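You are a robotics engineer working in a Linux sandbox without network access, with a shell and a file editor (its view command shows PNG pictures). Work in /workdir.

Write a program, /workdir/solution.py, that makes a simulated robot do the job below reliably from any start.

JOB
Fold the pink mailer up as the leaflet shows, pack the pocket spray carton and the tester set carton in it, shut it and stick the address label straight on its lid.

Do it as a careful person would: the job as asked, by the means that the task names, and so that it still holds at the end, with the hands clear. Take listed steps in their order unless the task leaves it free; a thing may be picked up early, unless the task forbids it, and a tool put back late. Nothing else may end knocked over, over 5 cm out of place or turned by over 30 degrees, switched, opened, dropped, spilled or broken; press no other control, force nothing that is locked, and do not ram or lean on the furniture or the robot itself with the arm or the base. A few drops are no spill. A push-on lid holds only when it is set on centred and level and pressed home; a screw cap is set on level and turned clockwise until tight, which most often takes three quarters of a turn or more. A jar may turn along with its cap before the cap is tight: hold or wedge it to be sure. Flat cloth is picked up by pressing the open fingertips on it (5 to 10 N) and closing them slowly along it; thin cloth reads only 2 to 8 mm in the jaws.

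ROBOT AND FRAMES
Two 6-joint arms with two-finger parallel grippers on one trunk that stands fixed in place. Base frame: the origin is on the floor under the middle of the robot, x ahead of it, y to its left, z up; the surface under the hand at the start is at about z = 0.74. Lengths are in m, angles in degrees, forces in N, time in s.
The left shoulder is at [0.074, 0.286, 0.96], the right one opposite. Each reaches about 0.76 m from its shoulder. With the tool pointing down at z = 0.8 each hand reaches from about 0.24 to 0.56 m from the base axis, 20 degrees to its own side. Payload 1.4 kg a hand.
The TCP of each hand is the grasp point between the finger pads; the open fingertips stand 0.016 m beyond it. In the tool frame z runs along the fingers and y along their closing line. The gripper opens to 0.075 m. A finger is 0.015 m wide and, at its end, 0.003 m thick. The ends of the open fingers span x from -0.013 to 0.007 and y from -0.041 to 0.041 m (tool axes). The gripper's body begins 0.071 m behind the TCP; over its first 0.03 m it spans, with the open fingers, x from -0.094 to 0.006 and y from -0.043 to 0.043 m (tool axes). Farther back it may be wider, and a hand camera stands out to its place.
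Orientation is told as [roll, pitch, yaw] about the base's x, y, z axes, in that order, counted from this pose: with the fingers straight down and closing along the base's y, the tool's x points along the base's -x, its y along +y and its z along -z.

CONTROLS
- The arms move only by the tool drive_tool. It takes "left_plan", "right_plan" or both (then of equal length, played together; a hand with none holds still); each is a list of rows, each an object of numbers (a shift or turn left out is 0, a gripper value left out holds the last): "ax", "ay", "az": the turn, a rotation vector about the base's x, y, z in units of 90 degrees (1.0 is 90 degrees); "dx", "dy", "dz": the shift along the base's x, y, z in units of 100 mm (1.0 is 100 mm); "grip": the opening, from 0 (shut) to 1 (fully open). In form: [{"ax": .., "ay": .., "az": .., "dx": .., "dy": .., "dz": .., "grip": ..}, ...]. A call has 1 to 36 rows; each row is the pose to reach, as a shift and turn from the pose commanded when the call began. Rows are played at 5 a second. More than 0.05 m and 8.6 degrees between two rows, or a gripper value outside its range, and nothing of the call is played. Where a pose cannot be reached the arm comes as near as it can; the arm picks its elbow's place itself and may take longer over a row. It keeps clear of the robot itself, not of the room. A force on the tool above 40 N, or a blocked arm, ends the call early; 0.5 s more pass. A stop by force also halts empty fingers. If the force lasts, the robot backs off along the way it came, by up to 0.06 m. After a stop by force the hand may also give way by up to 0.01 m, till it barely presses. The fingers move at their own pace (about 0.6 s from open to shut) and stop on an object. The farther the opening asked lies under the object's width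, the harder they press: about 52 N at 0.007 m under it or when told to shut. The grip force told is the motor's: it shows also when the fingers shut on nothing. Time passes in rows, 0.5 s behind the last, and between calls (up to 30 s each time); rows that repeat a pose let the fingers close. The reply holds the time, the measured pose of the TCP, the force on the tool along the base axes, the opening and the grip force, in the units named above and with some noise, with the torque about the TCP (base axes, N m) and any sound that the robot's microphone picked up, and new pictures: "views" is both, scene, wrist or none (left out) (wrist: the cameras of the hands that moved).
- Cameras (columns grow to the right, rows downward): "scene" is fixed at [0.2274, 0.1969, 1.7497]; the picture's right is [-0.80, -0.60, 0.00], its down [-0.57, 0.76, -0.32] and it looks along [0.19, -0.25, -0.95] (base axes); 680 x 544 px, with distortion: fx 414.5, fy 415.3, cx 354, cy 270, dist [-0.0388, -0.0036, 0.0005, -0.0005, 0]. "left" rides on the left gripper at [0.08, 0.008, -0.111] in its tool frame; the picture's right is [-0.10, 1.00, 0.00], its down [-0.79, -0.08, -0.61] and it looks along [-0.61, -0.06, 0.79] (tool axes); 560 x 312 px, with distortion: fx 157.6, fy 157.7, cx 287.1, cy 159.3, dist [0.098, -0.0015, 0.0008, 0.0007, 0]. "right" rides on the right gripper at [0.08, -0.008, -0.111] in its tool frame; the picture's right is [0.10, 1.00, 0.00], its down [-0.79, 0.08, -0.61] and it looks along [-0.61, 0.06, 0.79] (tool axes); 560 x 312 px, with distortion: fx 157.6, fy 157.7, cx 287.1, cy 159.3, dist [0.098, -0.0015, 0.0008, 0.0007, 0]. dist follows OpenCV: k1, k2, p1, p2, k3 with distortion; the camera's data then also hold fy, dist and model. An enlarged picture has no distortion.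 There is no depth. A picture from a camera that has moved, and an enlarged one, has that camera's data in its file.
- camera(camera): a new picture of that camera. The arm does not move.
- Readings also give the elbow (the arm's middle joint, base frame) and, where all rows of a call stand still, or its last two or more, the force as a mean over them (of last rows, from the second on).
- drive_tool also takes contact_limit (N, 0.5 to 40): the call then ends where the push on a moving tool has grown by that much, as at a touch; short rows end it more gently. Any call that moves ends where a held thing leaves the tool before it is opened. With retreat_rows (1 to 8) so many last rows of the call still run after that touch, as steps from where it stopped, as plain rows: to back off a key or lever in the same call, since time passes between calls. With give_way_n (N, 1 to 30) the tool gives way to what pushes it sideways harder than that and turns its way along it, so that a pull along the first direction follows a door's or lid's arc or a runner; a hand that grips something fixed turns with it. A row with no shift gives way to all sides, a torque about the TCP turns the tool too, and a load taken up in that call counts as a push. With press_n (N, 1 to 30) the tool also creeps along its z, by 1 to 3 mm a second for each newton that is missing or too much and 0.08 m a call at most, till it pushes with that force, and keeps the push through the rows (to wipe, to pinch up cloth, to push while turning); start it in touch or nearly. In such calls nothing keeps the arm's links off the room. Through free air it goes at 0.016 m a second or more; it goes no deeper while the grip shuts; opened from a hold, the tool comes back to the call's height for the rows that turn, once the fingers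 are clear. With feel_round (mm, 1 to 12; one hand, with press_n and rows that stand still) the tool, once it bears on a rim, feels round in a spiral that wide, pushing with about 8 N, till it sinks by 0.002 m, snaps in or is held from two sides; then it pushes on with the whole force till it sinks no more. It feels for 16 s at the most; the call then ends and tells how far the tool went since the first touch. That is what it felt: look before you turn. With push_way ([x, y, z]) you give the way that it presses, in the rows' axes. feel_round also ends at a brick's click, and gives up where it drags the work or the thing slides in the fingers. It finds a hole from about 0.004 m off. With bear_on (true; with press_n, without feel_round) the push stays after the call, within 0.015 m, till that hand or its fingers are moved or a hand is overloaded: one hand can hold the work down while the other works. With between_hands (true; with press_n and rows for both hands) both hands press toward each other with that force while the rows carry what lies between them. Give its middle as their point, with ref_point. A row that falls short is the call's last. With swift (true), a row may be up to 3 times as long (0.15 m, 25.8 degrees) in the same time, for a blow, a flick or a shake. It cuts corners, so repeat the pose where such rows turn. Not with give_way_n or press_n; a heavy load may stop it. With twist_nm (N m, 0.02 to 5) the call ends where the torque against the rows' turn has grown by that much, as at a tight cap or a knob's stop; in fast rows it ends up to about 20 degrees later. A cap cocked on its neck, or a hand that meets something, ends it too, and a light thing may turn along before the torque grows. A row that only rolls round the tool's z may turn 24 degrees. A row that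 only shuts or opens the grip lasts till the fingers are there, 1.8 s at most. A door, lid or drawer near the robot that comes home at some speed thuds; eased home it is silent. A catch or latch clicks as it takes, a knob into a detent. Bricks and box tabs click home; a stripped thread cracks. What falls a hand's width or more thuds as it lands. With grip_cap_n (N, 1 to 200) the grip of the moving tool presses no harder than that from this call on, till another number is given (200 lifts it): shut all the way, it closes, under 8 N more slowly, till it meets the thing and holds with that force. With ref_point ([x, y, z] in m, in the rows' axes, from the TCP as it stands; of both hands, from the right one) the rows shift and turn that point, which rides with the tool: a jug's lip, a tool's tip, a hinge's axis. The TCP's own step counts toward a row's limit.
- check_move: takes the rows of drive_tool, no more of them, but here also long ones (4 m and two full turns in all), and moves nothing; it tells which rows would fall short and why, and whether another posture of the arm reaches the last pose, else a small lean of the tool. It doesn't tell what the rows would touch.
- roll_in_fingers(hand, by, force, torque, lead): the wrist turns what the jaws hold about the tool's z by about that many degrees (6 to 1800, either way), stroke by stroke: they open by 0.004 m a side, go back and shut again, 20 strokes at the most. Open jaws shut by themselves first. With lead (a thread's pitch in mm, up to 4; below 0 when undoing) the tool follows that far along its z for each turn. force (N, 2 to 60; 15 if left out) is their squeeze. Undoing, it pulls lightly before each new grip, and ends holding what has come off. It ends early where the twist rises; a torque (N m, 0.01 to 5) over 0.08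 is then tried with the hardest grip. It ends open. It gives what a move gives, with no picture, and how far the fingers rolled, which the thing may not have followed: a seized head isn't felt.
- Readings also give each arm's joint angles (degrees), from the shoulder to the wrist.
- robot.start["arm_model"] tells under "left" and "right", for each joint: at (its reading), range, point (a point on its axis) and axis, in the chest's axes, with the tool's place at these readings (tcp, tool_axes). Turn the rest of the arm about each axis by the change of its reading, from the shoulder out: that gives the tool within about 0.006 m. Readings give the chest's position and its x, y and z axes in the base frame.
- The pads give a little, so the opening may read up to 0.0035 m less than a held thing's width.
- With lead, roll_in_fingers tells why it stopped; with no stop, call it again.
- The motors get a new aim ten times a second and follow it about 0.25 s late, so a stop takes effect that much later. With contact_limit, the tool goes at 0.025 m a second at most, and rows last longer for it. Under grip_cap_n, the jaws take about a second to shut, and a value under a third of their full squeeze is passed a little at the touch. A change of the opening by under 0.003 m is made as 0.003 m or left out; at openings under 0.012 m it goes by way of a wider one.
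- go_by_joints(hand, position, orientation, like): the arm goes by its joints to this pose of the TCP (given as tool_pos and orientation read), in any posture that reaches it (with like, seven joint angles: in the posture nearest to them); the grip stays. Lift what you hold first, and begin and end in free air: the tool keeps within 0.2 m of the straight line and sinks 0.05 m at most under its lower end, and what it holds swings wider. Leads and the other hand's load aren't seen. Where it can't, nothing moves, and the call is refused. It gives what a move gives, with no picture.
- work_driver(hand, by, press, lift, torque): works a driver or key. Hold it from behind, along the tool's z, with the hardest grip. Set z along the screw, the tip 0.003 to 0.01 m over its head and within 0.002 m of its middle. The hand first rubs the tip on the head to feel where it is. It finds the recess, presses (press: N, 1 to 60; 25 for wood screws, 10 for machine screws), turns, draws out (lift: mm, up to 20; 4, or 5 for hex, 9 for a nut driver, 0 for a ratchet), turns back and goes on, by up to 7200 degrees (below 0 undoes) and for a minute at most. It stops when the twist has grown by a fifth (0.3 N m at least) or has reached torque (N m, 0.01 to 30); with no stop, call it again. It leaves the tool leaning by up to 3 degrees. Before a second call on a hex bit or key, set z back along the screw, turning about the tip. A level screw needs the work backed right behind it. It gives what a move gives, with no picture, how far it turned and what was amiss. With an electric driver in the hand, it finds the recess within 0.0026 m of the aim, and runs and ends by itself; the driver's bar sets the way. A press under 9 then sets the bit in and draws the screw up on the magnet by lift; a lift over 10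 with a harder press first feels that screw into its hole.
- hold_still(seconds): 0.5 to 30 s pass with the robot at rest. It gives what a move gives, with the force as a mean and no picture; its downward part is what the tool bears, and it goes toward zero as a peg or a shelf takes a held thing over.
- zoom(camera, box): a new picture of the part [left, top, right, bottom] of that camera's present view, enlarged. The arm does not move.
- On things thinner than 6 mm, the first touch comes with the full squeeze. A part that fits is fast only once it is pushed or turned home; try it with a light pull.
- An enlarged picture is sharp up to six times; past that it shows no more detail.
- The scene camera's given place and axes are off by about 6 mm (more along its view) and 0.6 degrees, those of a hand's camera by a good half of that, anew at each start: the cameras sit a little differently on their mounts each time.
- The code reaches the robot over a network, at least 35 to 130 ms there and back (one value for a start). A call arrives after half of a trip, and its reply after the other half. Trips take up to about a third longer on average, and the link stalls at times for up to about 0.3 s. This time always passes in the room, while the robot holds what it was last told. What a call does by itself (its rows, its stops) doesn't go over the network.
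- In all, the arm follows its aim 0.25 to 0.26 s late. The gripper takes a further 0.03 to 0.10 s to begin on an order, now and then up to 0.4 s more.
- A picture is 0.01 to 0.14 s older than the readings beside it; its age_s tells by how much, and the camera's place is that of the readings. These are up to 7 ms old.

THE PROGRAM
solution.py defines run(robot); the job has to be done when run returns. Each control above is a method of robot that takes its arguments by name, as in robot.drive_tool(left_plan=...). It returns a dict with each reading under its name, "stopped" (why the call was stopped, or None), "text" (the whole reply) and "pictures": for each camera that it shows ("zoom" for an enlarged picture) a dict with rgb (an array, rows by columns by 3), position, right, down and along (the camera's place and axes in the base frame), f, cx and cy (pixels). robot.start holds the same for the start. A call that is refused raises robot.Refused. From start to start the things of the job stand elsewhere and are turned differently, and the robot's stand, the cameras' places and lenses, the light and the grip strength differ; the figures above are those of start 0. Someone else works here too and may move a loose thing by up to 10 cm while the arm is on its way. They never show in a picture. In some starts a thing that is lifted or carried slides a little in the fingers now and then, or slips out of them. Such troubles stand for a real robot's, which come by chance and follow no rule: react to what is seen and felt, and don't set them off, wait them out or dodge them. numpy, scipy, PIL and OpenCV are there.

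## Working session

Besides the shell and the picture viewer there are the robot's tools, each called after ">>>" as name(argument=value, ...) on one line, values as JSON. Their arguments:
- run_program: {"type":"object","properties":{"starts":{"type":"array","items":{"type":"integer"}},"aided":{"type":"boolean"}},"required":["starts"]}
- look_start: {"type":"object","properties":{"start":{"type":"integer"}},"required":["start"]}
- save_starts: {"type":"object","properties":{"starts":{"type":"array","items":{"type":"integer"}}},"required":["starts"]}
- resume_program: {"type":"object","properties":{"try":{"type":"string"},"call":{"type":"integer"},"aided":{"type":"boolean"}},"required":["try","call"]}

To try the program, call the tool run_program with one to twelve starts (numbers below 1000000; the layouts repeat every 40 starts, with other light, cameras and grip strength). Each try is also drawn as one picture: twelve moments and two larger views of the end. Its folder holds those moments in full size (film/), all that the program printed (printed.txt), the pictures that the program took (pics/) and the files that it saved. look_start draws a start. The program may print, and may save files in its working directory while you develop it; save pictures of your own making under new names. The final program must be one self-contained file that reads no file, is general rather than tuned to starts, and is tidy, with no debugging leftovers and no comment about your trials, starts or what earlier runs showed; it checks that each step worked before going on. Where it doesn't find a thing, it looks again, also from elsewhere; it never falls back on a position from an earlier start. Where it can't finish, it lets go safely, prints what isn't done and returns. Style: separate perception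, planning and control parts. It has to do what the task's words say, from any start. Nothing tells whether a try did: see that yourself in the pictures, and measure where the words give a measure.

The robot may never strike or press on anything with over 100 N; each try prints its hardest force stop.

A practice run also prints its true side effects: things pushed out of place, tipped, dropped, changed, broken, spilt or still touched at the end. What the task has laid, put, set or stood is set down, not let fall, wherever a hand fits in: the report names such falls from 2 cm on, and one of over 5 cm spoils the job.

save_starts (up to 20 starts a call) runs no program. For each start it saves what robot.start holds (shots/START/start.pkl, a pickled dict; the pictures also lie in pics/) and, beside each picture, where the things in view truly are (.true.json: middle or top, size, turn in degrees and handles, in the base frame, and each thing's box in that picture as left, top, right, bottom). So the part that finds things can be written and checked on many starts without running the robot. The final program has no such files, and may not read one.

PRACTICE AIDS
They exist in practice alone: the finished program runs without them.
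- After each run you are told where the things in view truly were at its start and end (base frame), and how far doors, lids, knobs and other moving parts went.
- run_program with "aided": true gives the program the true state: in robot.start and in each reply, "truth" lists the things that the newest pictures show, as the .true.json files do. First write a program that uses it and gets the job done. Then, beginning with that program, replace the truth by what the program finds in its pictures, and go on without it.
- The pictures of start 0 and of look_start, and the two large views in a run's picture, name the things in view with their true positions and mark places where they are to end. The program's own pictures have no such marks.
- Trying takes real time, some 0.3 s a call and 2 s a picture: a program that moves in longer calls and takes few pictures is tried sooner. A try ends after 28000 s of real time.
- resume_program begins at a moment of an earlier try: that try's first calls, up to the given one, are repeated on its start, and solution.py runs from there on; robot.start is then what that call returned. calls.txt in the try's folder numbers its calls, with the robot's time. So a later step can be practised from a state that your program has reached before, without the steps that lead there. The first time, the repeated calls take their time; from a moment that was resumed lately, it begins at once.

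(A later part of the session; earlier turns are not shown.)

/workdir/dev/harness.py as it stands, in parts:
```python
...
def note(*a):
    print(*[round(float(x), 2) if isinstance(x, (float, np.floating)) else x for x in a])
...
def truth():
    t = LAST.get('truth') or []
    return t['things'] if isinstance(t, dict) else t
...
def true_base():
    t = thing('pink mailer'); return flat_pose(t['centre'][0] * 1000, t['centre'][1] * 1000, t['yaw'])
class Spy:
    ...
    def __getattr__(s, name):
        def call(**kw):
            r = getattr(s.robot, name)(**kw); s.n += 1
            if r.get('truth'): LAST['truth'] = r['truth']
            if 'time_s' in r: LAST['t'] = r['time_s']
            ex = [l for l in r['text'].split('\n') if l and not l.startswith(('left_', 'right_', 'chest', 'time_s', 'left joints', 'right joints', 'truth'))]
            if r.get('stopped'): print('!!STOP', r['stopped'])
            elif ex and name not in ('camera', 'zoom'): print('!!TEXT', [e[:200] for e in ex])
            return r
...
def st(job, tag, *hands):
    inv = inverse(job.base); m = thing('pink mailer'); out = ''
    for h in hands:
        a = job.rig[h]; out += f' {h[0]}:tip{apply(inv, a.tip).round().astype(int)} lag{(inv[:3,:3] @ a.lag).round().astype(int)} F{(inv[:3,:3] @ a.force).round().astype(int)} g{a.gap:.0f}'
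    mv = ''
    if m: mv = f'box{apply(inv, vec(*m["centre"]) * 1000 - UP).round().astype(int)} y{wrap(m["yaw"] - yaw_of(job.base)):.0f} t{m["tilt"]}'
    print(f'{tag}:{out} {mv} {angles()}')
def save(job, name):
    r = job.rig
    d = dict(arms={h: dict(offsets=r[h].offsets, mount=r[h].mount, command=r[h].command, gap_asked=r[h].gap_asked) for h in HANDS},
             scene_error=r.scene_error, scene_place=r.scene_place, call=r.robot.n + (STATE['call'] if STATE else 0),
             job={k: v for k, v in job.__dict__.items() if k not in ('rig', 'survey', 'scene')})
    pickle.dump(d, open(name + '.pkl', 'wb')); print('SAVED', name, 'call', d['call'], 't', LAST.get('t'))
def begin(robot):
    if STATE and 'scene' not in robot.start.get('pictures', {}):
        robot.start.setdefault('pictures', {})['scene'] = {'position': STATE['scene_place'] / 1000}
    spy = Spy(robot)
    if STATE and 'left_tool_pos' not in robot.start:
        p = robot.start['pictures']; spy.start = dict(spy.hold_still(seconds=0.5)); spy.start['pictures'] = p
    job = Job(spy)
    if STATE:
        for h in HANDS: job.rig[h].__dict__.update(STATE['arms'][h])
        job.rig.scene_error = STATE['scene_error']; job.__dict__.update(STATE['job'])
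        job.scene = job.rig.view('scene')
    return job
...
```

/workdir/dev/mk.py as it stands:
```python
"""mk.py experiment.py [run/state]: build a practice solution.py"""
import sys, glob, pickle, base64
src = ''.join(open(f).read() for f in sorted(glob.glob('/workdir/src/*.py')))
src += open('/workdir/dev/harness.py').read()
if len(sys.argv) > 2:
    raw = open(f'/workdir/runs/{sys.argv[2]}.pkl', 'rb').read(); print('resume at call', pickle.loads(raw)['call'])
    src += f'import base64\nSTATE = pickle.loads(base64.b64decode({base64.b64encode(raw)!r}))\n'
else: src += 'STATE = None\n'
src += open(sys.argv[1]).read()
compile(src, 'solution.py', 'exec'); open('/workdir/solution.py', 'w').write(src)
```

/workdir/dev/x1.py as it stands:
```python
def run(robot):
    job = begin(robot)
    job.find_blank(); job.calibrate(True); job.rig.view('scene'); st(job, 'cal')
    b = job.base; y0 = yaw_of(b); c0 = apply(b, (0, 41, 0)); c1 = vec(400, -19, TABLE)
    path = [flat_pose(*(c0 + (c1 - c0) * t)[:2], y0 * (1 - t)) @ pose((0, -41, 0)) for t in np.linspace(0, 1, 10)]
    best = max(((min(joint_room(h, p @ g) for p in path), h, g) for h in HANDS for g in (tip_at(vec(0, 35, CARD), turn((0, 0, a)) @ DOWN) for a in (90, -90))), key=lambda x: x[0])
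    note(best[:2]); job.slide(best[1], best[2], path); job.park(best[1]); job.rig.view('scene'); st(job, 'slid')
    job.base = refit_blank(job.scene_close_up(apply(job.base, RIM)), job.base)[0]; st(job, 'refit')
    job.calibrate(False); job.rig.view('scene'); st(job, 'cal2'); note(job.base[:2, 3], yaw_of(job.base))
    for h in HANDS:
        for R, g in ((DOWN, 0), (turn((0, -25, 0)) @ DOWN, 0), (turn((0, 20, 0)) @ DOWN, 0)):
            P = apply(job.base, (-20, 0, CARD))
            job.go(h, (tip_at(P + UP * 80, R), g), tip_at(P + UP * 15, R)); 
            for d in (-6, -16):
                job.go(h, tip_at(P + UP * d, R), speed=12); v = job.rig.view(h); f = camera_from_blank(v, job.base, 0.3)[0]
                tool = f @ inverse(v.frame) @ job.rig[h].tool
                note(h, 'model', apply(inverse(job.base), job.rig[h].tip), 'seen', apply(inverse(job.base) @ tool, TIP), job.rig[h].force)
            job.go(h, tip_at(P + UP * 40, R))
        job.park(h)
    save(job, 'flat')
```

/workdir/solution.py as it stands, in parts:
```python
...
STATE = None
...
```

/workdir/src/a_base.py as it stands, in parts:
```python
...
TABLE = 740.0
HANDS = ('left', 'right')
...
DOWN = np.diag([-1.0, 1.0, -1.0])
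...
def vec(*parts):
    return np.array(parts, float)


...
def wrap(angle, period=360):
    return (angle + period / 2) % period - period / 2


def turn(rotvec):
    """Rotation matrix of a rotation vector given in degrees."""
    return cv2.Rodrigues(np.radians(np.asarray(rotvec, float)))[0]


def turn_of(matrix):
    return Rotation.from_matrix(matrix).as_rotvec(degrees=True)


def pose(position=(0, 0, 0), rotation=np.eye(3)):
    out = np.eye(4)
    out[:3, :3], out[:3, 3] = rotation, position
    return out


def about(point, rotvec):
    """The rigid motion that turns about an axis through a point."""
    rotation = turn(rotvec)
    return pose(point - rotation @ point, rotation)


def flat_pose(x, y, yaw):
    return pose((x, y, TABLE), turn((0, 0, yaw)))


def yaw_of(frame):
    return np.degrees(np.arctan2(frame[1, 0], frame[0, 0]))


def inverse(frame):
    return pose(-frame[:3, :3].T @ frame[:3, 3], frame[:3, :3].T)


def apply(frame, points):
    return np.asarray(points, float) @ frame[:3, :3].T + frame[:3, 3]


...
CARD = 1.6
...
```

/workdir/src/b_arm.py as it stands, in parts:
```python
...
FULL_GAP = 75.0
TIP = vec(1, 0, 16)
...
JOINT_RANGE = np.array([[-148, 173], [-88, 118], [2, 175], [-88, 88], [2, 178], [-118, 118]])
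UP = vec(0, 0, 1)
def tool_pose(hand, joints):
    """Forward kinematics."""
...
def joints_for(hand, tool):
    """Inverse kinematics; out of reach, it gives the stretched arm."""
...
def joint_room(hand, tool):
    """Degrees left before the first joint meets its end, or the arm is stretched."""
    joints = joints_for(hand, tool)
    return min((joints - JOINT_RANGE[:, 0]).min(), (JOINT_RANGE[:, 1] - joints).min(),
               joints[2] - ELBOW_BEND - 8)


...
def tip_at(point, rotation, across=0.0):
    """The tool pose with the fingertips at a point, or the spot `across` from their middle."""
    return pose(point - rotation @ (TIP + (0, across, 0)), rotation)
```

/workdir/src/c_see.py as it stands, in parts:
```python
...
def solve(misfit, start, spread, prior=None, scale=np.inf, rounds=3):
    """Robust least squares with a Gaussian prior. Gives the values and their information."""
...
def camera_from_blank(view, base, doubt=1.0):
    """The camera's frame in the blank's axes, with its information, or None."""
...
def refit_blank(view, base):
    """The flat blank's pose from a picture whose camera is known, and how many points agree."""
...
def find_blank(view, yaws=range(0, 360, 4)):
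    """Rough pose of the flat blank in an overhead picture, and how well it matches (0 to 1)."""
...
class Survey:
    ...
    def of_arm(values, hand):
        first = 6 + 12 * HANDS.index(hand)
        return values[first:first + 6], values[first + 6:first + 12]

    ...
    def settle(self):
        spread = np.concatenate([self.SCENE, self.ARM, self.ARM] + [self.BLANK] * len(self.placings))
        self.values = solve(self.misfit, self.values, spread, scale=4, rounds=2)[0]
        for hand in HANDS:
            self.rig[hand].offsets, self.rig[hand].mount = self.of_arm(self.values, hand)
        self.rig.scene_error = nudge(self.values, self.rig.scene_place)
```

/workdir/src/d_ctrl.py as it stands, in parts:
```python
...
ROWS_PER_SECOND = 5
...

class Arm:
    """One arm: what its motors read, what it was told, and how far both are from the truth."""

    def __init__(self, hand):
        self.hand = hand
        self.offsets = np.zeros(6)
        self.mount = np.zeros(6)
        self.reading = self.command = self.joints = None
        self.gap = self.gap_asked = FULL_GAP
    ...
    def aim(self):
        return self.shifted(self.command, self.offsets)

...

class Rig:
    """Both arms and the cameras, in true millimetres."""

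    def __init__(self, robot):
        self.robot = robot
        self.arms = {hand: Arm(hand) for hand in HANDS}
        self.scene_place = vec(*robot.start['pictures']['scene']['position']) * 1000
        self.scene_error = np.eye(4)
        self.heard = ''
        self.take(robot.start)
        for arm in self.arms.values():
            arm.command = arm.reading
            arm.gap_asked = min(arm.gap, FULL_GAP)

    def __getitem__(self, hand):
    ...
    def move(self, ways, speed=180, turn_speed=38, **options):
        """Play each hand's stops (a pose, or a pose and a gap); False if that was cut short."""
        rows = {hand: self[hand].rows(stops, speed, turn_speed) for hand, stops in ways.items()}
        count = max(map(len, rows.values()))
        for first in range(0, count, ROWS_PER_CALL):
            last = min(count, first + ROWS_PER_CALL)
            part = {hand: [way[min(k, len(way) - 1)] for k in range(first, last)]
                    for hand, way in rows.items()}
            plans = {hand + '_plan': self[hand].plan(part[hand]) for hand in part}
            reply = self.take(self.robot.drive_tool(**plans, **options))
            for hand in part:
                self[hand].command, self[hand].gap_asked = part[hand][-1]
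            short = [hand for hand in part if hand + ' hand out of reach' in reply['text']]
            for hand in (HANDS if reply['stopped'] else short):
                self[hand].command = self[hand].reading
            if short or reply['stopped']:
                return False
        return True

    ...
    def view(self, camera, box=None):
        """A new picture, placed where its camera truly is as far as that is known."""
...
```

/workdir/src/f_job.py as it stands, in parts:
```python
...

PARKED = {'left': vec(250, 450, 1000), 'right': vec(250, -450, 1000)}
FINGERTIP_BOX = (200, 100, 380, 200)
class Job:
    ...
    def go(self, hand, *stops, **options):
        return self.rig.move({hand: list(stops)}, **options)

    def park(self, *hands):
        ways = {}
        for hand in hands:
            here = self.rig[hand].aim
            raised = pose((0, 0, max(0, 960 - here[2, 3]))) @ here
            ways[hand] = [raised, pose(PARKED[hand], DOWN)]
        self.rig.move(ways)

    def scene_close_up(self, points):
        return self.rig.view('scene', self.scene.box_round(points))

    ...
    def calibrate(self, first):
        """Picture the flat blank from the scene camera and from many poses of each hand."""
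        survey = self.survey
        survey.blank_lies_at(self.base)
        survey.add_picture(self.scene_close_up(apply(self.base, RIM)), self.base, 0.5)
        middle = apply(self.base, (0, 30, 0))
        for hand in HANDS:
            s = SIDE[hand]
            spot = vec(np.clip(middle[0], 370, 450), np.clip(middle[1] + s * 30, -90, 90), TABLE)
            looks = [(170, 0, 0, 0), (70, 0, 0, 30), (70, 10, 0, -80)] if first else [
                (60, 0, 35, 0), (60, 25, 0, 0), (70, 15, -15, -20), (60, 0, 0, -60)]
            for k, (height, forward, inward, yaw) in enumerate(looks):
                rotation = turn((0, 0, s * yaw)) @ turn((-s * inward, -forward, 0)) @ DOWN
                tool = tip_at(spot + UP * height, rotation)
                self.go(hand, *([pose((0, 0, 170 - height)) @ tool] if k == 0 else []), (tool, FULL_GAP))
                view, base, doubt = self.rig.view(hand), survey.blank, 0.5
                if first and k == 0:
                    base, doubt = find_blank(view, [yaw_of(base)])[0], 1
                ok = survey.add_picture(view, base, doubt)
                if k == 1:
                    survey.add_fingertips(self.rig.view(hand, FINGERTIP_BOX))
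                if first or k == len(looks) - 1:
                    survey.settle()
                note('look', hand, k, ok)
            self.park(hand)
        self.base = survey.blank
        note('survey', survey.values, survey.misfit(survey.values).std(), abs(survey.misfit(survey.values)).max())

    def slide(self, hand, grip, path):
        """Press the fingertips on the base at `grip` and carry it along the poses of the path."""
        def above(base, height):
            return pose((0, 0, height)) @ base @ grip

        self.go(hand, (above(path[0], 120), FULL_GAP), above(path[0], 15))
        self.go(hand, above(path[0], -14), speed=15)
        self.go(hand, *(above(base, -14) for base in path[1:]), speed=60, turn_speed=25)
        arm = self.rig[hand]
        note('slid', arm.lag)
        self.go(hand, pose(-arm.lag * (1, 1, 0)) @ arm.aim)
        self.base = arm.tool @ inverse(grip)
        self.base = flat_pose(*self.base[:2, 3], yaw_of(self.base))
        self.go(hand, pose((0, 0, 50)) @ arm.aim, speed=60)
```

```bash
cd /workdir && cat >> src/b_arm.py <<'EOF'


def tip_slopes(hand, joints):
    """How the fingertips move with each joint, in metres per radian."""
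    here = apply(tool_pose(hand, joints), TIP)
    return np.stack([apply(tool_pose(hand, joints + step), TIP) - here
                     for step in np.eye(6) * 0.01], 1) / np.radians(0.01) / 1000


def within_range(joints, room=3):
    return np.clip(joints, JOINT_RANGE[:, 0] + room, JOINT_RANGE[:, 1] - room)
EOF
python3 - <<'EOF'
s=open('/workdir/src/d_ctrl.py').read()
a=s.index('class Arm:'); b=s.index('class Rig:')
s=s[:a].rstrip()+'''
JOINT_STIFFNESS = vec(80, 80, 80, 10, 10, 10)
JOINT_FRICTION = vec(0.3, 0.5, 0.35, 0.25, 0.15, 0.08)
NO_PUSH = vec(0, 0, 0)


class Stop:
    """A point on a hand's way: its pose, its opening and the force it is to exert there."""

    def __init__(self, tool=None, gap=None, push=NO_PUSH):
        self.tool, self.gap, self.push = tool, gap, np.asarray(push, float)


class Arm:
    """One arm: what its motors read, what it was told, and how far both are from the truth."""

    def __init__(self, hand):
        self.hand = hand
        self.offsets = np.zeros(6)
        self.mount = np.zeros(6)
        self.reading = self.gap = self.command = self.aim = None

    def update(self, reply):
        hand = self.hand
        angles = Rotation.from_euler('xyz', reply[hand + '_orientation'], degrees=True)
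        self.reading = pose(vec(*reply[hand + '_tool_pos']) * 1000, angles.as_matrix() @ DOWN)
        self.gap = reply[hand + '_finger_gap'] * 1000

    def relax(self):
        """Take the measured pose as the commanded one, as the robot does after a stop."""
        self.command = self.reading
        self.aim = Stop(self.tool, self.aim.gap if self.aim else min(self.gap, FULL_GAP))

    def recalibrate(self, offsets, mount):
        self.offsets, self.mount = offsets, mount
        self.aim = Stop(self.shifted(self.command, offsets), self.aim.gap)

    def shifted(self, tool, offsets):
        joints = joints_for(self.hand, tool)
        return tool_pose(self.hand, joints + offsets) @ inverse(tool_pose(self.hand, joints)) @ tool

    @property
    def tool(self):
        return self.shifted(self.reading, self.offsets)

    @property
    def tip(self):
        return apply(self.tool, TIP)

    @property
    def lag(self):
        """How far the fingertips are from where they were sent."""
        return apply(self.aim.tool, TIP) - self.tip

    @property
    def load(self):
        """The force that the fingertips exert, from how far the soft joints give way."""
        joints = joints_for(self.hand, self.reading)
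        torques = JOINT_STIFFNESS * np.radians(joints_for(self.hand, self.command) - joints)
        slopes = tip_slopes(self.hand, joints) / JOINT_FRICTION
        return np.linalg.lstsq(slopes.T, torques / JOINT_FRICTION, rcond=None)[0]

    def push_for(self, shift):
        """The added force that moves the fingertips by `shift` under an unchanged load."""
        slopes = tip_slopes(self.hand, joints_for(self.hand, self.reading))
        return np.linalg.solve(slopes / JOINT_STIFFNESS @ slopes.T, shift / 1000)

    def command_for(self, stop):
        give = 0
        if stop.push.any():
            slopes = tip_slopes(self.hand, joints_for(self.hand, stop.tool))
            give = np.degrees(stop.push @ slopes / JOINT_STIFFNESS)
        return self.shifted(stop.tool, give - self.offsets)

    def rows(self, stops, speed, turn_speed):
        """The stops with others between them, one for each row."""
        here, rows = self.aim, []
        for stop in stops:
            stop = stop if isinstance(stop, Stop) else Stop(stop)
            there = Stop(here.tool if stop.tool is None else stop.tool,
                         here.gap if stop.gap is None else stop.gap, stop.push)
            start, end = apply(here.tool, TIP), apply(there.tool, TIP)
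            swing = turn_of(there.tool[:3, :3] @ here.tool[:3, :3].T)
            first, last = self.command_for(here), self.command_for(there)
            count = int(np.ceil(max(
                ROWS_PER_SECOND * np.linalg.norm(end - start) / speed,
                ROWS_PER_SECOND * np.linalg.norm(swing) / turn_speed,
                np.linalg.norm(there.push - here.push) / 3,
                np.linalg.norm((last - first)[:3, 3]) / 42,
                np.linalg.norm(turn_of(last[:3, :3] @ first[:3, :3].T)) / 7.8, 1) - 0.01))
            for part in np.arange(1, count + 1) / count:
                rows.append(Stop(
                    tip_at(start + (end - start) * part, turn(swing * part) @ here.tool[:3, :3]),
                    here.gap + (there.gap - here.gap) * part,
                    here.push + (there.push - here.push) * part))
            here = there
        return rows

    def plan(self, rows):
        """The rows as drive_tool takes them; the last one becomes the arm's aim."""
        keys = ('dx', 'dy', 'dz', 'ax', 'ay', 'az', 'grip')
        start, plan = self.command, []
        for self.aim in rows:
            self.command = self.command_for(self.aim)
            plan.append(dict(zip(keys, map(float, (
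                *(self.command - start)[:3, 3] / 100,
                *turn_of(self.command[:3, :3] @ start[:3, :3].T) / 90,
                np.clip(self.aim.gap / FULL_GAP, 0, 1))))))
        return plan

    def swing_to(self, goal, height):
        """Stops that rise to a height, go over by the joints and come down on the goal."""
        ends = []
        for tool in (self.aim.tool, goal):
            raised = pose(UP * max(0, height - apply(tool, TIP)[2])) @ tool
            ends.append(within_range(joints_for(self.hand, raised), 6))
        count = int(abs(ends[1] - ends[0]).max() / 14) + 2
        return [tool_pose(self.hand, joints) for joints in np.linspace(*ends, count)] + [goal]


'''+s[b:]
s=s.replace('''            arm.command = arm.reading
            arm.gap_asked = min(arm.gap, FULL_GAP)
''','''            arm.relax()
''')
s=s.replace('''            for hand in part:
                self[hand].command, self[hand].gap_asked = part[hand][-1]
''','').replace("self[hand].command = self[hand].reading","self[hand].relax()").replace("(a pose, or a pose and a gap)","(a bare pose will do for one)")
open('/workdir/src/d_ctrl.py','w').write(s)
s=open('/workdir/src/c_see.py').read()
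s=s.replace("self.rig[hand].offsets, self.rig[hand].mount = self.of_arm(self.values, hand)","self.rig[hand].recalibrate(*self.of_arm(self.values, hand))")
open('/workdir/src/c_see.py','w').write(s)
s=open('/workdir/dev/harness.py').read()
s=s.replace("gap_asked=r[h].gap_asked","aim=(r[h].aim.tool, r[h].aim.gap, r[h].aim.push)").replace("for h in HANDS: job.rig[h].__dict__.update(STATE['arms'][h])","for h in HANDS: job.rig[h].__dict__.update(STATE['arms'][h]); job.rig[h].aim = Stop(*job.rig[h].aim)").replace("@ a.force)","@ a.load)").replace("'left joints', 'right joints', 'truth'","'left joints', 'right joints', 'truth', 'stops so far'")
open('/workdir/dev/harness.py','w').write(s)
s=open('/workdir/src/f_job.py').read()
a=s.index('    def park('); b=s.index('    def scene_close_up')
s=s[:a]+'''    def travel(self, hand, goal, gap=None, height=TABLE + 150):
        stops = self.rig[hand].swing_to(goal, height)
        return self.go(hand, stops[0], *(Stop(tool, gap) for tool in stops[1:]))

    def park(self, *hands, height=TABLE + 150):
        self.rig.move({hand: self.rig[hand].swing_to(tool_pose(hand, PARKED), height)
                       for hand in hands})

'''+s[b:]
s=s.replace("PARKED = {'left': vec(250, 450, 1000), 'right': vec(250, -450, 1000)}","PARKED = vec(-40, 5, 98, 72, 90, 0)")
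s=s.replace("self.go(hand, *([pose((0, 0, 170 - height)) @ tool] if k == 0 else []), (tool, FULL_GAP))","self.travel(hand, tool, FULL_GAP, TABLE + (60 if k else 150))")
a=s.index('        self.go(hand, (above(path[0], 120)')
s=s[:a]+'''        press = vec(0, 0, -8)
        self.travel(hand, above(path[0], 15), FULL_GAP)
        self.go(hand, above(path[0], -1), Stop(push=press), speed=15)
        arm = self.rig[hand]
        note('pressed', arm.lag, arm.load, turn_of((inverse(arm.aim.tool) @ arm.tool)[:3, :3]))
        stops = []
        for before, base in zip(path, path[1:]):
            step = (base @ grip - before @ grip)[:3, 3]
            stops.append(Stop(above(base, -1), push=press + 2.5 * step / max(3, np.linalg.norm(step))))
        self.go(hand, *stops, Stop(push=press), speed=60, turn_speed=25)
        note('slid', arm.lag, arm.load, turn_of((inverse(arm.aim.tool) @ arm.tool)[:3, :3]))
        self.base = arm.tool @ inverse(grip)
        self.base = flat_pose(*self.base[:2, 3], yaw_of(self.base))
        self.go(hand, arm.tool, pose((0, 0, 30)) @ arm.tool, speed=60)
'''
open('/workdir/src/f_job.py','w').write(s)
s=open('/workdir/dev/x1.py').read()
s=s.replace("job.go(h, (tip_at(P + UP * 80, R), g), tip_at(P + UP * 15, R)); ","job.travel(h, tip_at(P + UP * 15, R), g, TABLE + 50)").replace("for d in (-6, -16):","for d in (-3, -10):").replace("job.go(h, tip_at(P + UP * d, R), speed=12)","job.go(h, tip_at(P, R), Stop(push=UP * d), speed=12)").replace("job.rig[h].force","job.rig[h].load")
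open('/workdir/dev/x1.py','w').write(s)
EOF
python3 dev/mk.py dev/x1.py; python3 -c "
for f in 'a_base b_arm'.split(): exec(open(f'/workdir/src/{f}.py').read())
print(tool_pose('left',vec(-40, 5, 98, 72, 90, 0)).round(2))"
```

```text
[[-7.6000e-01 -6.4000e-01  7.0000e-02  2.6857e+02]
 [-6.4000e-01  7.7000e-01  6.0000e-02  4.7501e+02]
 [-9.0000e-02  0.0000e+00 -1.0000e+00  9.8342e+02]
 [ 0.0000e+00  0.0000e+00  0.0000e+00  1.0000e+00]]
```

>>> run_program(starts=[7], aided=true)

```text
start 7: the program crashed; ended at 107 s after 52 calls; force stops 0; side effects: order box is still touched; picture: runs/024_start7/film.png
truly, at the start (base frame, m): pink mailer middle [0.374, 0.027, 0.741], turned -110.0 degrees; pocket spray carton middle [0.369, 0.295, 0.749], turned -34.0 degrees; pink mailer inside top [0.378, 0.025, 0.742], turned -110.0 degrees; tester set carton middle [0.517, 0.297, 0.748], turned -145.0 degrees; address label middle [0.433, -0.366, 0.815], turned -95.0 degrees; pink mailer left front ear middle [0.335, 0.153, 0.741], turned to -0.0 degrees (shut 90.0, open 0.0); pink mailer left wall top middle [0.424, 0.167, 0.741], turned to -0.0 degrees (shut 90.0, open 0.0); pink mailer left inner wall middle [0.434, 0.196, 0.741], turned to -0.0 degrees (shut 90.0, open 0.0); pink mailer left outer wall middle [0.413, 0.136, 0.741], turned to -0.0 degrees (shut 90.0, open 0.0); pink mailer right front ear middle [0.264, -0.047, 0.741], turned to -0.0 degrees (shut 90.0, open 0.0); pink mailer right wall top middle [0.324, -0.114, 0.741], turned to -0.0 degrees (shut 90.0, open 0.0); pink mailer right outer wall middle [0.335, -0.083, 0.741], turned to -0.0 degrees (shut 90.0, open 0.0); pink mailer right inner wall middle [0.314, -0.143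, 0.741], turned to -0.0 degrees (shut 90.0, open 0.0); pink mailer front wall middle [0.298, 0.053, 0.741], turned to 0.0 degrees (shut 90.0, open 0.0); pink mailer left back ear middle [0.484, 0.101, 0.741], turned to 0.0 degrees (shut 90.0, open 0.0); pink mailer right back ear middle [0.413, -0.1, 0.741], turned to 0.0 degrees (shut 90.0, open 0.0)
truly, at the end (base frame, m): pink mailer middle [0.365, 0.003, 0.741], turned -97.0 degrees; pocket spray carton middle [0.369, 0.295, 0.749], turned -34.0 degrees; pink mailer inside top [0.369, 0.002, 0.742], turned -97.0 degrees; tester set carton middle [0.517, 0.297, 0.748], turned -145.0 degrees; address label middle [0.433, -0.366, 0.815], turned -95.0 degrees; pink mailer right outer wall middle [0.35, -0.113, 0.741], turned to 0.1 degrees (shut 90.0, open 0.0); pink mailer right back ear middle [0.43, -0.113, 0.741], turned to 0.1 degrees (shut 90.0, open 0.0); pink mailer right wall top middle [0.346, -0.145, 0.741], turned to -0.0 degrees (shut 90.0, open 0.0); pink mailer back wall middle [0.445, -0.007, 0.741], turned to 0.0 degrees (shut 90.0, open 0.0); pink mailer right front ear middle [0.273, -0.093, 0.741], turned to 0.0 degrees (shut 90.0, open 0.0); pink mailer right inner wall middle [0.342, -0.176, 0.741], turned to -0.0 degrees (shut 90.0, open 0.0); pink mailer front wall middle [0.285, 0.013, 0.741], turned to 0.2 degrees (shut 90.0, open 0.0); pink mailer right lid wing middle [0.512, -0.115, 0.741], turned to 0.1 degrees (shut 90.0, open 0.0); pink mailer lid middle [0.523, -0.017, 0.741], turned to -0.0 degrees (shut 90.0, open 0.0); pink mailer left back ear middle [0.457, 0.099, 0.741], turned to 0.1 degrees (shut 90.0, open 0.0); pink mailer left outer wall middle [0.38, 0.118, 0.741],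 turned to -0.0 degrees (shut 90.0, open 0.0)
truly, parts that move: pink mailer left front ear turns from 90 (shut) to 0 (open) degrees: -0 at the start, -0 to -0 on the way, 0 at the end; pink mailer left wall top turns from 90 (shut) to 0 (open) degrees: -0 at the start, -0 to -0 on the way, 0 at the end; pink mailer left inner wall turns from 90 (shut) to 0 (open) degrees: -0 at the start, -0 to -0 on the way, 0 at the end; pink mailer left outer wall turns from 90 (shut) to 0 (open) degrees: -0 at the start, -0 to -0 on the way, -0 at the end; pink mailer right front ear turns from 90 (shut) to 0 (open) degrees: -0 at the start, -0 to -0 on the way, 0 at the end; pink mailer right wall top turns from 90 (shut) to 0 (open) degrees: -0 at the start, -0 to -0 on the way, -0 at the end; pink mailer right outer wall turns from 90 (shut) to 0 (open) degrees: -0 at the start, -0 to 0.1 on the way, 0.1 at the end; pink mailer right inner wall turns from 90 (shut) to 0 (open) degrees: -0 at the start, -0 to -0 on the way, -0 at the end
look left 0 True
look left 1 True
look left 2 True
look right 0 True
look right 1 True
look right 2 True
survey [-2.7  3.9  2.2 -0.3 -0.2  0.1 -1.4  0.8 -0.3  1.7  0.9 -0.2 -2.1 -1.1  3.5  0.3  0.3 -0.5  1.3  0.1  0.5 -0.9 -1.5 -1.5  1.5  0.3 -1.7  0.1  0.1 -0.1  0.9  2.4  0.2] 0.59 1.73
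cal: box[1 3 0] y-1 t0 
(np.float64(29.818854985456618), 'right')
pressed [-0.3  0.2  1.2] [-0.3 -0.3 -7.5] [ 0.3 -0.3 -0. ]
slid [ 3.7 14.1 -0.3] [ 0.7  2.  -8.8] [-0.3  3.1  1.3]
slid: box[-32  76   0] y-96 t0 
refit: box[-32  76   0] y-96 t0 
look left 0 False
look left 1 False
look left 2 False
look left 3 False
look right 0 False
look right 1 False
look right 2 False
look right 3 False
survey [-2.2  3.2  2.2 -0.3 -0.2  0.2 -1.4  0.8 -0.4  1.7  0.9 -0.1 -2.1 -1.2  3.5  0.3  0.3 -0.5  1.2  0.1  0.4 -0.7 -1.5 -1.5  1.6  0.8 -1.2  0.1  0.1 -0.4  1.   2.6  0.3  0.   0.   0. ] 0.98 3.9
cal2: box[-32  76   0] y-96 t0 
[395.5 -74.2] -1.32
Traceback (most recent call last):
  File "solution.py", line 914, in run
    job.go(h, tip_at(P, R), Stop(push=UP * d), speed=12); v = job.rig.view(h); f = camera_from_blank(v, job.base, 0.3)[0]
                                                                                   ~~~~~~~~~~~~~~~~~~~~~~~~~~~~~~~~~~~^^^
TypeError: 'NoneType' object is not subscriptable
```

```bash
cd /workdir && sed -i 's/for g in (tip_at(vec(0, 35, CARD), turn((0, 0, a)) @ DOWN) for a in (90, -90)))/for g in (tip_at(vec(u, 0, CARD), turn((0, 0, a)) @ DOWN) for a in (0, 180) for u in (116, -116)))/' dev/x1.py && python3 dev/mk.py dev/x1.py
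```

```text
(no output)
```

>>> run_program(starts=[7], aided=true)

```text
start 7: the program crashed; ended at 108 s after 52 calls; force stops 0; side effects: order box is still touched; picture: runs/025_start7/film.png
truly, at the start (base frame, m): pink mailer middle [0.374, 0.027, 0.741], turned -110.0 degrees; pocket spray carton middle [0.369, 0.295, 0.749], turned -34.0 degrees; pink mailer inside top [0.378, 0.025, 0.742], turned -110.0 degrees; tester set carton middle [0.517, 0.297, 0.748], turned -145.0 degrees; address label middle [0.433, -0.366, 0.815], turned -95.0 degrees; pink mailer left front ear middle [0.335, 0.153, 0.741], turned to -0.0 degrees (shut 90.0, open 0.0); pink mailer left wall top middle [0.424, 0.167, 0.741], turned to -0.0 degrees (shut 90.0, open 0.0); pink mailer left inner wall middle [0.434, 0.196, 0.741], turned to -0.0 degrees (shut 90.0, open 0.0); pink mailer left outer wall middle [0.413, 0.136, 0.741], turned to -0.0 degrees (shut 90.0, open 0.0); pink mailer right front ear middle [0.264, -0.047, 0.741], turned to -0.0 degrees (shut 90.0, open 0.0); pink mailer right wall top middle [0.324, -0.114, 0.741], turned to -0.0 degrees (shut 90.0, open 0.0); pink mailer right outer wall middle [0.335, -0.083, 0.741], turned to -0.0 degrees (shut 90.0, open 0.0); pink mailer right inner wall middle [0.314, -0.143, 0.741], turned to -0.0 degrees (shut 90.0, open 0.0); pink mailer front wall middle [0.298, 0.053, 0.741], turned to 0.0 degrees (shut 90.0, open 0.0); pink mailer left back ear middle [0.484, 0.101, 0.741], turned to 0.0 degrees (shut 90.0, open 0.0); pink mailer right back ear middle [0.413, -0.1, 0.741], turned to 0.0 degrees (shut 90.0, open 0.0)
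truly, at the end (base frame, m): pink mailer middle [0.379, -0.097, 0.741], turned -40.0 degrees; pocket spray carton middle [0.369, 0.295, 0.749], turned -34.0 degrees; pink mailer inside top [0.382, -0.094, 0.742], turned -40.0 degrees; tester set carton middle [0.517, 0.297, 0.748], turned -145.0 degrees; address label middle [0.433, -0.366, 0.815], turned -95.0 degrees; pink mailer back wall middle [0.431, -0.035, 0.741], turned to 0.0 degrees (shut 90.0, open 0.0); pink mailer left back ear middle [0.348, 0.032, 0.741], turned to 0.1 degrees (shut 90.0, open 0.0); pink mailer left outer wall middle [0.29, -0.022, 0.741], turned to 0.0 degrees (shut 90.0, open 0.0); pink mailer front wall middle [0.328, -0.158, 0.741], turned to 0.0 degrees (shut 90.0, open 0.0); pink mailer left wall top middle [0.265, -0.002, 0.741], turned to 0.3 degrees (shut 90.0, open 0.0); pink mailer lid middle [0.481, 0.026, 0.741], turned to -0.0 degrees (shut 90.0, open 0.0); pink mailer left front ear middle [0.247, -0.089, 0.741], turned to 0.2 degrees (shut 90.0, open 0.0); pink mailer right back ear middle [0.512, -0.104, 0.741], turned to 0.1 degrees (shut 90.0, open 0.0); pink mailer right outer wall middle [0.469, -0.171, 0.741], turned to 0.0 degrees (shut 90.0, open 0.0); pink mailer left lid wing middle [0.406, 0.09, 0.741], turned to 0.1 degrees (shut 90.0, open 0.0); pink mailer left inner wall middle [0.241, 0.018, 0.741], turned to -0.0 degrees (shut 90.0, open 0.0)
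truly, parts that move: pink mailer left front ear turns from 90 (shut) to 0 (open) degrees: -0 at the start, -0 to 0.2 on the way, 0.2 at the end; pink mailer left wall top turns from 90 (shut) to 0 (open) degrees: -0 at the start, -0 to 0.3 on the way, 0.3 at the end; pink mailer left inner wall turns from 90 (shut) to 0 (open) degrees: -0 at the start, -0 to -0 on the way, -0 at the end; pink mailer left outer wall turns from 90 (shut) to 0 (open) degrees: -0 at the start, -0 to -0 on the way, 0 at the end; pink mailer right front ear turns from 90 (shut) to 0 (open) degrees: -0 at the start, -0 to -0 on the way, 0 at the end; pink mailer right wall top turns from 90 (shut) to 0 (open) degrees: -0 at the start, -0 to -0 on the way, 0 at the end; pink mailer right outer wall turns from 90 (shut) to 0 (open) degrees: -0 at the start, -0 to -0 on the way, 0 at the end; pink mailer right inner wall turns from 90 (shut) to 0 (open) degrees: -0 at the start, -0 to -0 on the way, 0 at the end
look left 0 True
look left 1 True
look left 2 True
look right 0 True
look right 1 True
look right 2 True
survey [-2.3  3.6  2.2 -0.3 -0.2  0.1 -1.4  1.  -0.4  1.5  1.  -0.2 -2.  -1.   2.2  0.2  0.3 -0.4  1.2  0.1  0.5 -0.9 -1.5 -1.6  1.3  0.4 -1.5  0.1  0.1 -0.1  1.1  2.9  0.1] 0.55 1.35
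cal: box[0 2 0] y-1 t0 
(np.float64(40.44338334389225), 'left')
pressed [0.8 0.1 2.2] [-0.2 -0.1 -6.8] [ 0.3 -0.5 -0.3]
slid [ 4.9 -4.1  0.4] [ 1.1 -1.4 -8.4] [-0.4  0.9  0.7]
slid: box[-16 -40   0] y-39 t0 
refit: box[-16 -40   0] y-39 t0 
look left 0 False
look left 1 False
look left 2 False
look left 3 False
look right 0 False
look right 1 False
look right 2 False
look right 3 False
survey [-2.3  3.3  2.2 -0.3 -0.2  0.1 -1.4  1.  -0.4  1.5  1.  -0.2 -2.  -1.   2.2  0.2  0.3 -0.4  1.1  0.1  0.5 -0.9 -1.5 -1.5  2.   0.5 -1.8  0.1  0.1 -0.3  1.3  2.9  0.2  0.   0.   0. ] 1.46 9.67
cal2: box[-16 -40   0] y-39 t0 
[395.1 -57.3] -0.7
Traceback (most recent call last):
  File "solution.py", line 914, in run
    job.go(h, tip_at(P, R), Stop(push=UP * d), speed=12); v = job.rig.view(h); f = camera_from_blank(v, job.base, 0.3)[0]
                                                                                   ~~~~~~~~~~~~~~~~~~~~~~~~~~~~~~~~~~~^^^
TypeError: 'NoneType' object is not subscriptable
```

```bash
cd /workdir && cat > dev/x2.py <<'EOF'
def run(robot):
    job = begin(robot)
    job.find_blank(); job.calibrate(True); job.rig.view('scene'); save(job, 'cal')
    B = job.base; h = 'right'; a = job.rig[h]
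    def trial(tag, P, R, g, across, N, way):
        P = apply(B, P); t = lambda d: tip_at(P + d, R, across)
        job.travel(h, t(UP * 15), g, TABLE + 40); job.go(h, t(UP * 0), Stop(push=UP * -N), speed=12)
        v = job.rig.view(h); f = camera_from_blank(v, refit_blank(v, true_base())[0] if 0 else true_base(), 0.4)
        seen = apply(f[0] @ inverse(v.frame) @ a.tool, TIP + (0, across, 0))[2] - TABLE if f else 0
        z = apply(a.tool, TIP + (0, across, 0))[2] - TABLE
        job.rig.view('scene'); b0 = true_base(); p0 = a.tip
        job.go(h, Stop(t(way), push=UP * -N), speed=25); job.rig.view('scene'); b1 = true_base(); L = a.load
        note(tag, 'z', z, seen, 'moved', (a.tip - p0)[:2], 'card', (apply(b1 @ inverse(b0), p0) - p0)[:2], wrap(yaw_of(b1) - yaw_of(b0)), 'F', L, 'mu', np.hypot(*L[:2]) / -L[2])
        job.go(h, a.tool, pose(UP * 25) @ a.tool, speed=60)
    W = vec(0, -70, 0)
    trial('table', (280, -100, 0), DOWN, 0, 0, 10, -W * .9)
    trial('closed', (0, 30, CARD), DOWN, 0, 0, 10, W); B = true_base()
    trial('closed 3N', (0, 30, CARD), DOWN, 0, 0, 3, -W); B = true_base()
    trial('open', (0, 30, CARD), DOWN, 75, 0, 10, W); B = true_base()
    trial('fwd25', (0, 30, CARD + 2), turn((0, -25, 0)) @ DOWN, 0, 0, 10, -W); B = true_base()
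    trial('side40', (0, 30, CARD + 2), turn((40, 0, 0)) @ DOWN, 0, 0, 10, W); B = true_base()
    trial('back15', (0, 30, CARD + 2), turn((0, 15, 0)) @ DOWN, 0, 0, 10, -W); B = true_base()
    R = turn((-35, 0, 0)) @ DOWN; P = apply(B, (-70, 0, CARD + 2))
    job.travel('left', tip_at(P + UP * 15, R), 0); job.go('left', tip_at(P, R), Stop(push=UP * -22), speed=12)
    trial('held', (75, 0, CARD + 1), turn((20, 0, 0)) @ DOWN, 0, 0, 6, W); st(job, 'l', 'left')
EOF
python3 dev/mk.py dev/x2.py
```

```text
(no output)
```

>>> run_program(starts=[7], aided=true)

```text
start 7: the program ran to its end; ended at 126 s after 78 calls; force stops 0; side effects: none; picture: runs/026_start7/film.png
truly, at the start (base frame, m): pink mailer middle [0.374, 0.027, 0.741], turned -110.0 degrees; pocket spray carton middle [0.369, 0.295, 0.749], turned -34.0 degrees; pink mailer inside top [0.378, 0.025, 0.742], turned -110.0 degrees; tester set carton middle [0.517, 0.297, 0.748], turned -145.0 degrees; address label middle [0.433, -0.366, 0.815], turned -95.0 degrees; pink mailer left front ear middle [0.335, 0.153, 0.741], turned to -0.0 degrees (shut 90.0, open 0.0); pink mailer left wall top middle [0.424, 0.167, 0.741], turned to -0.0 degrees (shut 90.0, open 0.0); pink mailer left inner wall middle [0.434, 0.196, 0.741], turned to -0.0 degrees (shut 90.0, open 0.0); pink mailer left outer wall middle [0.413, 0.136, 0.741], turned to -0.0 degrees (shut 90.0, open 0.0); pink mailer right front ear middle [0.264, -0.047, 0.741], turned to -0.0 degrees (shut 90.0, open 0.0); pink mailer right wall top middle [0.324, -0.114, 0.741], turned to -0.0 degrees (shut 90.0, open 0.0); pink mailer right outer wall middle [0.335, -0.083, 0.741], turned to -0.0 degrees (shut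 90.0, open 0.0); pink mailer right inner wall middle [0.314, -0.143, 0.741], turned to -0.0 degrees (shut 90.0, open 0.0); pink mailer front wall middle [0.298, 0.053, 0.741], turned to 0.0 degrees (shut 90.0, open 0.0); pink mailer left back ear middle [0.484, 0.101, 0.741], turned to 0.0 degrees (shut 90.0, open 0.0); pink mailer right back ear middle [0.413, -0.1, 0.741], turned to 0.0 degrees (shut 90.0, open 0.0)
truly, at the end (base frame, m): pink mailer middle [0.384, -0.032, 0.741], turned -107.0 degrees; pocket spray carton middle [0.369, 0.295, 0.749], turned -34.0 degrees; pink mailer inside top [0.388, -0.033, 0.742], turned -107.0 degrees; tester set carton middle [0.517, 0.297, 0.748], turned -145.0 degrees; address label middle [0.433, -0.366, 0.815], turned -95.0 degrees; pink mailer left outer wall middle [0.419, 0.079, 0.741], turned to 0.0 degrees (shut 90.0, open 0.0); pink mailer back wall middle [0.461, -0.056, 0.741], turned to 0.0 degrees (shut 90.0, open 0.0); pink mailer left wall top middle [0.429, 0.11, 0.741], turned to 0.0 degrees (shut 90.0, open 0.0); pink mailer left back ear middle [0.491, 0.046, 0.741], turned to 0.1 degrees (shut 90.0, open 0.0); pink mailer left front ear middle [0.341, 0.093, 0.741], turned to 0.0 degrees (shut 90.0, open 0.0); pink mailer lid middle [0.536, -0.08, 0.741], turned to 0.1 degrees (shut 90.0, open 0.0); pink mailer left inner wall middle [0.438, 0.139, 0.741], turned to 0.0 degrees (shut 90.0, open 0.0); pink mailer left lid wing middle [0.567, 0.014, 0.741], turned to 0.1 degrees (shut 90.0, open 0.0); pink mailer front wall middle [0.308, -0.008, 0.741], turned to 0.2 degrees (shut 90.0, open 0.0); pink mailer right back ear middle [0.427, -0.157, 0.741], turned to 0.2 degrees (shut 90.0, open 0.0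); pink mailer right lid wing middle [0.507, -0.174, 0.741], turned to 0.2 degrees (shut 90.0, open 0.0)
truly, parts that move: pink mailer left front ear turns from 90 (shut) to 0 (open) degrees: -0 at the start, -0 to -0 on the way, 0 at the end; pink mailer left wall top turns from 90 (shut) to 0 (open) degrees: -0 at the start, -0 to -0 on the way, 0 at the end; pink mailer left inner wall turns from 90 (shut) to 0 (open) degrees: -0 at the start, -0 to -0 on the way, 0 at the end; pink mailer left outer wall turns from 90 (shut) to 0 (open) degrees: -0 at the start, -0 to 0.4 on the way, 0 at the end; pink mailer right front ear turns from 90 (shut) to 0 (open) degrees: -0 at the start, -0 to -0 on the way, 0 at the end; pink mailer right wall top turns from 90 (shut) to 0 (open) degrees: -0 at the start, -0 to -0 on the way, 0 at the end; pink mailer right outer wall turns from 90 (shut) to 0 (open) degrees: -0 at the start, -0 to 0.4 on the way, 0 at the end; pink mailer right inner wall turns from 90 (shut) to 0 (open) degrees: -0 at the start, -0 to -0 on the way, 0 at the end
look left 0 True
look left 1 True
look left 2 True
look right 0 True
look right 1 True
look right 2 True
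survey [-2.2  3.6  2.2 -0.3 -0.2  0.1 -1.5  0.9 -0.4  1.7  1.  -0.3 -2.3 -1.3  3.2  0.3  0.3 -0.5  1.1  0.1  0.3 -0.7 -1.5 -1.5  2.1  0.7 -0.8  0.1  0.1 -0.2  1.   2.8  0.1] 0.53 1.5
SAVED cal call 20 t 39.2
!!TEXT ["right hand out of reach, approached as far as the arm can: row 5 (row 5: the arm would meet the robot's body; short by 0.004 m and 0.0 degrees)"]
!!TEXT ["right hand out of reach, approached as far as the arm can: row 13 (row 13: the arm would meet the robot's body; short by 0.008 m and 0.0 degrees)"]
solution.py:912: RuntimeWarning: invalid value encountered in scalar divide
  note(tag, 'z', z, seen, 'moved', (a.tip - p0)[:2], 'card', (apply(b1 @ inverse(b0), p0) - p0)[:2], wrap(yaw_of(b1) - yaw_of(b0)), 'F', L, 'mu', np.hypot(*L[:2]) / -L[2])
table z 7.02 0 moved [ 0.8 47.1] card [ 0. -0.] 0.0 F [0. 0. 0.] mu nan
closed z 0.04 1.54 moved [  7.3 -43.9] card [  6.1 -35.5] 1.0 F [-1.  -4.5 -7.1] mu 0.65
closed 3N z 0.86 1.32 moved [ 1.1 60.8] card [-1. 37.] 0.0 F [-1.6  0.4 -3.9] mu 0.42
open z -0.27 1.44 moved [  6.1 -47.3] card [  3.2 -37.5] 1.0 F [-1.  -4.7 -7.9] mu 0.61
fwd25 z 2.37 3.83 moved [-3.6 22.5] card [-1. 14.] 0.0 F [  0.2   4.8 -13.5] mu 0.35
side40 z -1.0 1.96 moved [  0.6 -60.5] card [ -1. -55.] 0.0 F [-0.8 -4.7 -5.9] mu 0.82
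!!TEXT ['right hand out of reach, approached as far as the arm can: row 9 (row 9: joint 4 at its end (1 is at the shoulder); short by 0.005 m and 0.0 degrees)']
back15 z 1.04 3.01 moved [ 2.6 21. ] card [ 4. 16.] 0.0 F [0. 0. 0.] mu nan
!!STOP stopped in row 11 (right hand): the arm was blocked; the commanded pose is now the measured one
!!TEXT ['right hand out of reach, approached as far as the arm can: row 2 (row 2: joint 3 at its end (1 is at the shoulder); short by 0.004 m and 0.0 degrees)']
!!TEXT ['right hand out of reach, approached as far as the arm can: row 1 (row 1: joint 3 at its end (1 is at the shoulder); short by 0.004 m and 0.0 degrees)']
held z 2.21 2.46 moved [ 0.4 -0.6] card [ 0. -0.] 0.0 F [0. 0. 0.] mu nan
l: l:tip[-19  29   0] lag[ 4 -1  4] F[0 0 1] g0 box[53 31  0] y2 t0
```

```bash
cd /workdir && cat > dev/x2.py <<'EOF'
def run(robot):
    job = begin(robot); h = 'right'; a = job.rig[h]
    def trial(tag, P, N, ang, way, ts, R0=DOWN, g=75):
        job.rig.view('scene'); B = true_base(); T = B @ tip_at(vec(*P, CARD), R0)
        if joint_room(h, T) < joint_room(h, B @ tip_at(vec(*P, CARD), turn((0, 0, 180)) @ R0)): T = B @ tip_at(vec(*P, CARD), turn((0, 0, 180)) @ R0)
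        job.travel(h, pose(UP * 15) @ T, g, TABLE + 40); job.go(h, T, Stop(push=UP * -N), speed=12)
        t0 = a.tool; p0 = a.tip; way = vec(*way, 0)
        T1 = pose(way) @ about(p0, (0, 0, ang)) @ T; ff = way / max(5, np.linalg.norm(way)) * 0.5 * N
        job.go(h, Stop(push=UP * -N + ff), Stop(T1, push=UP * -N + ff), Stop(push=UP * -N), speed=ts * 2.5, turn_speed=ts); job.rig.view('scene'); b1 = true_base()
        note(tag, 'moved', (a.tip - p0)[:2], wrap(yaw_of(a.tool) - yaw_of(t0)), 'card', (apply(b1 @ inverse(B), p0) - p0)[:2], wrap(yaw_of(b1) - yaw_of(B)), 'F', a.load)
        job.go(h, a.tool, pose(UP * 25) @ a.tool, speed=60)
    trial('strip 8', (148.5, 0), 8, 30, (0, 0), 25)
    trial('strip 15', (148.5, 0), 15, -30, (0, 0), 25)
    trial('strip 15 slow', (148.5, 0), 15, 30, (0, 0), 8)
    trial('strip 15 fast', (148.5, 0), 15, -30, (0, 0), 38)
    trial('strip 15 move', (148.5, 0), 15, 40, (90, 20), 25)
    trial('strip 22 move', (148.5, 0), 22, -40, (-60, -20), 25)
    trial('end 15', (202, 0), 15, 30, (60, 0), 25)
    trial('trans 15', (0, 30), 15, 0, (0, -60), 25, g=0)
    trial('trans 15 slow', (0, 30), 15, 0, (0, 60), 6, g=0)
EOF
python3 dev/mk.py dev/x2.py 026_start7/cal
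```

```text
resume at call 20
```

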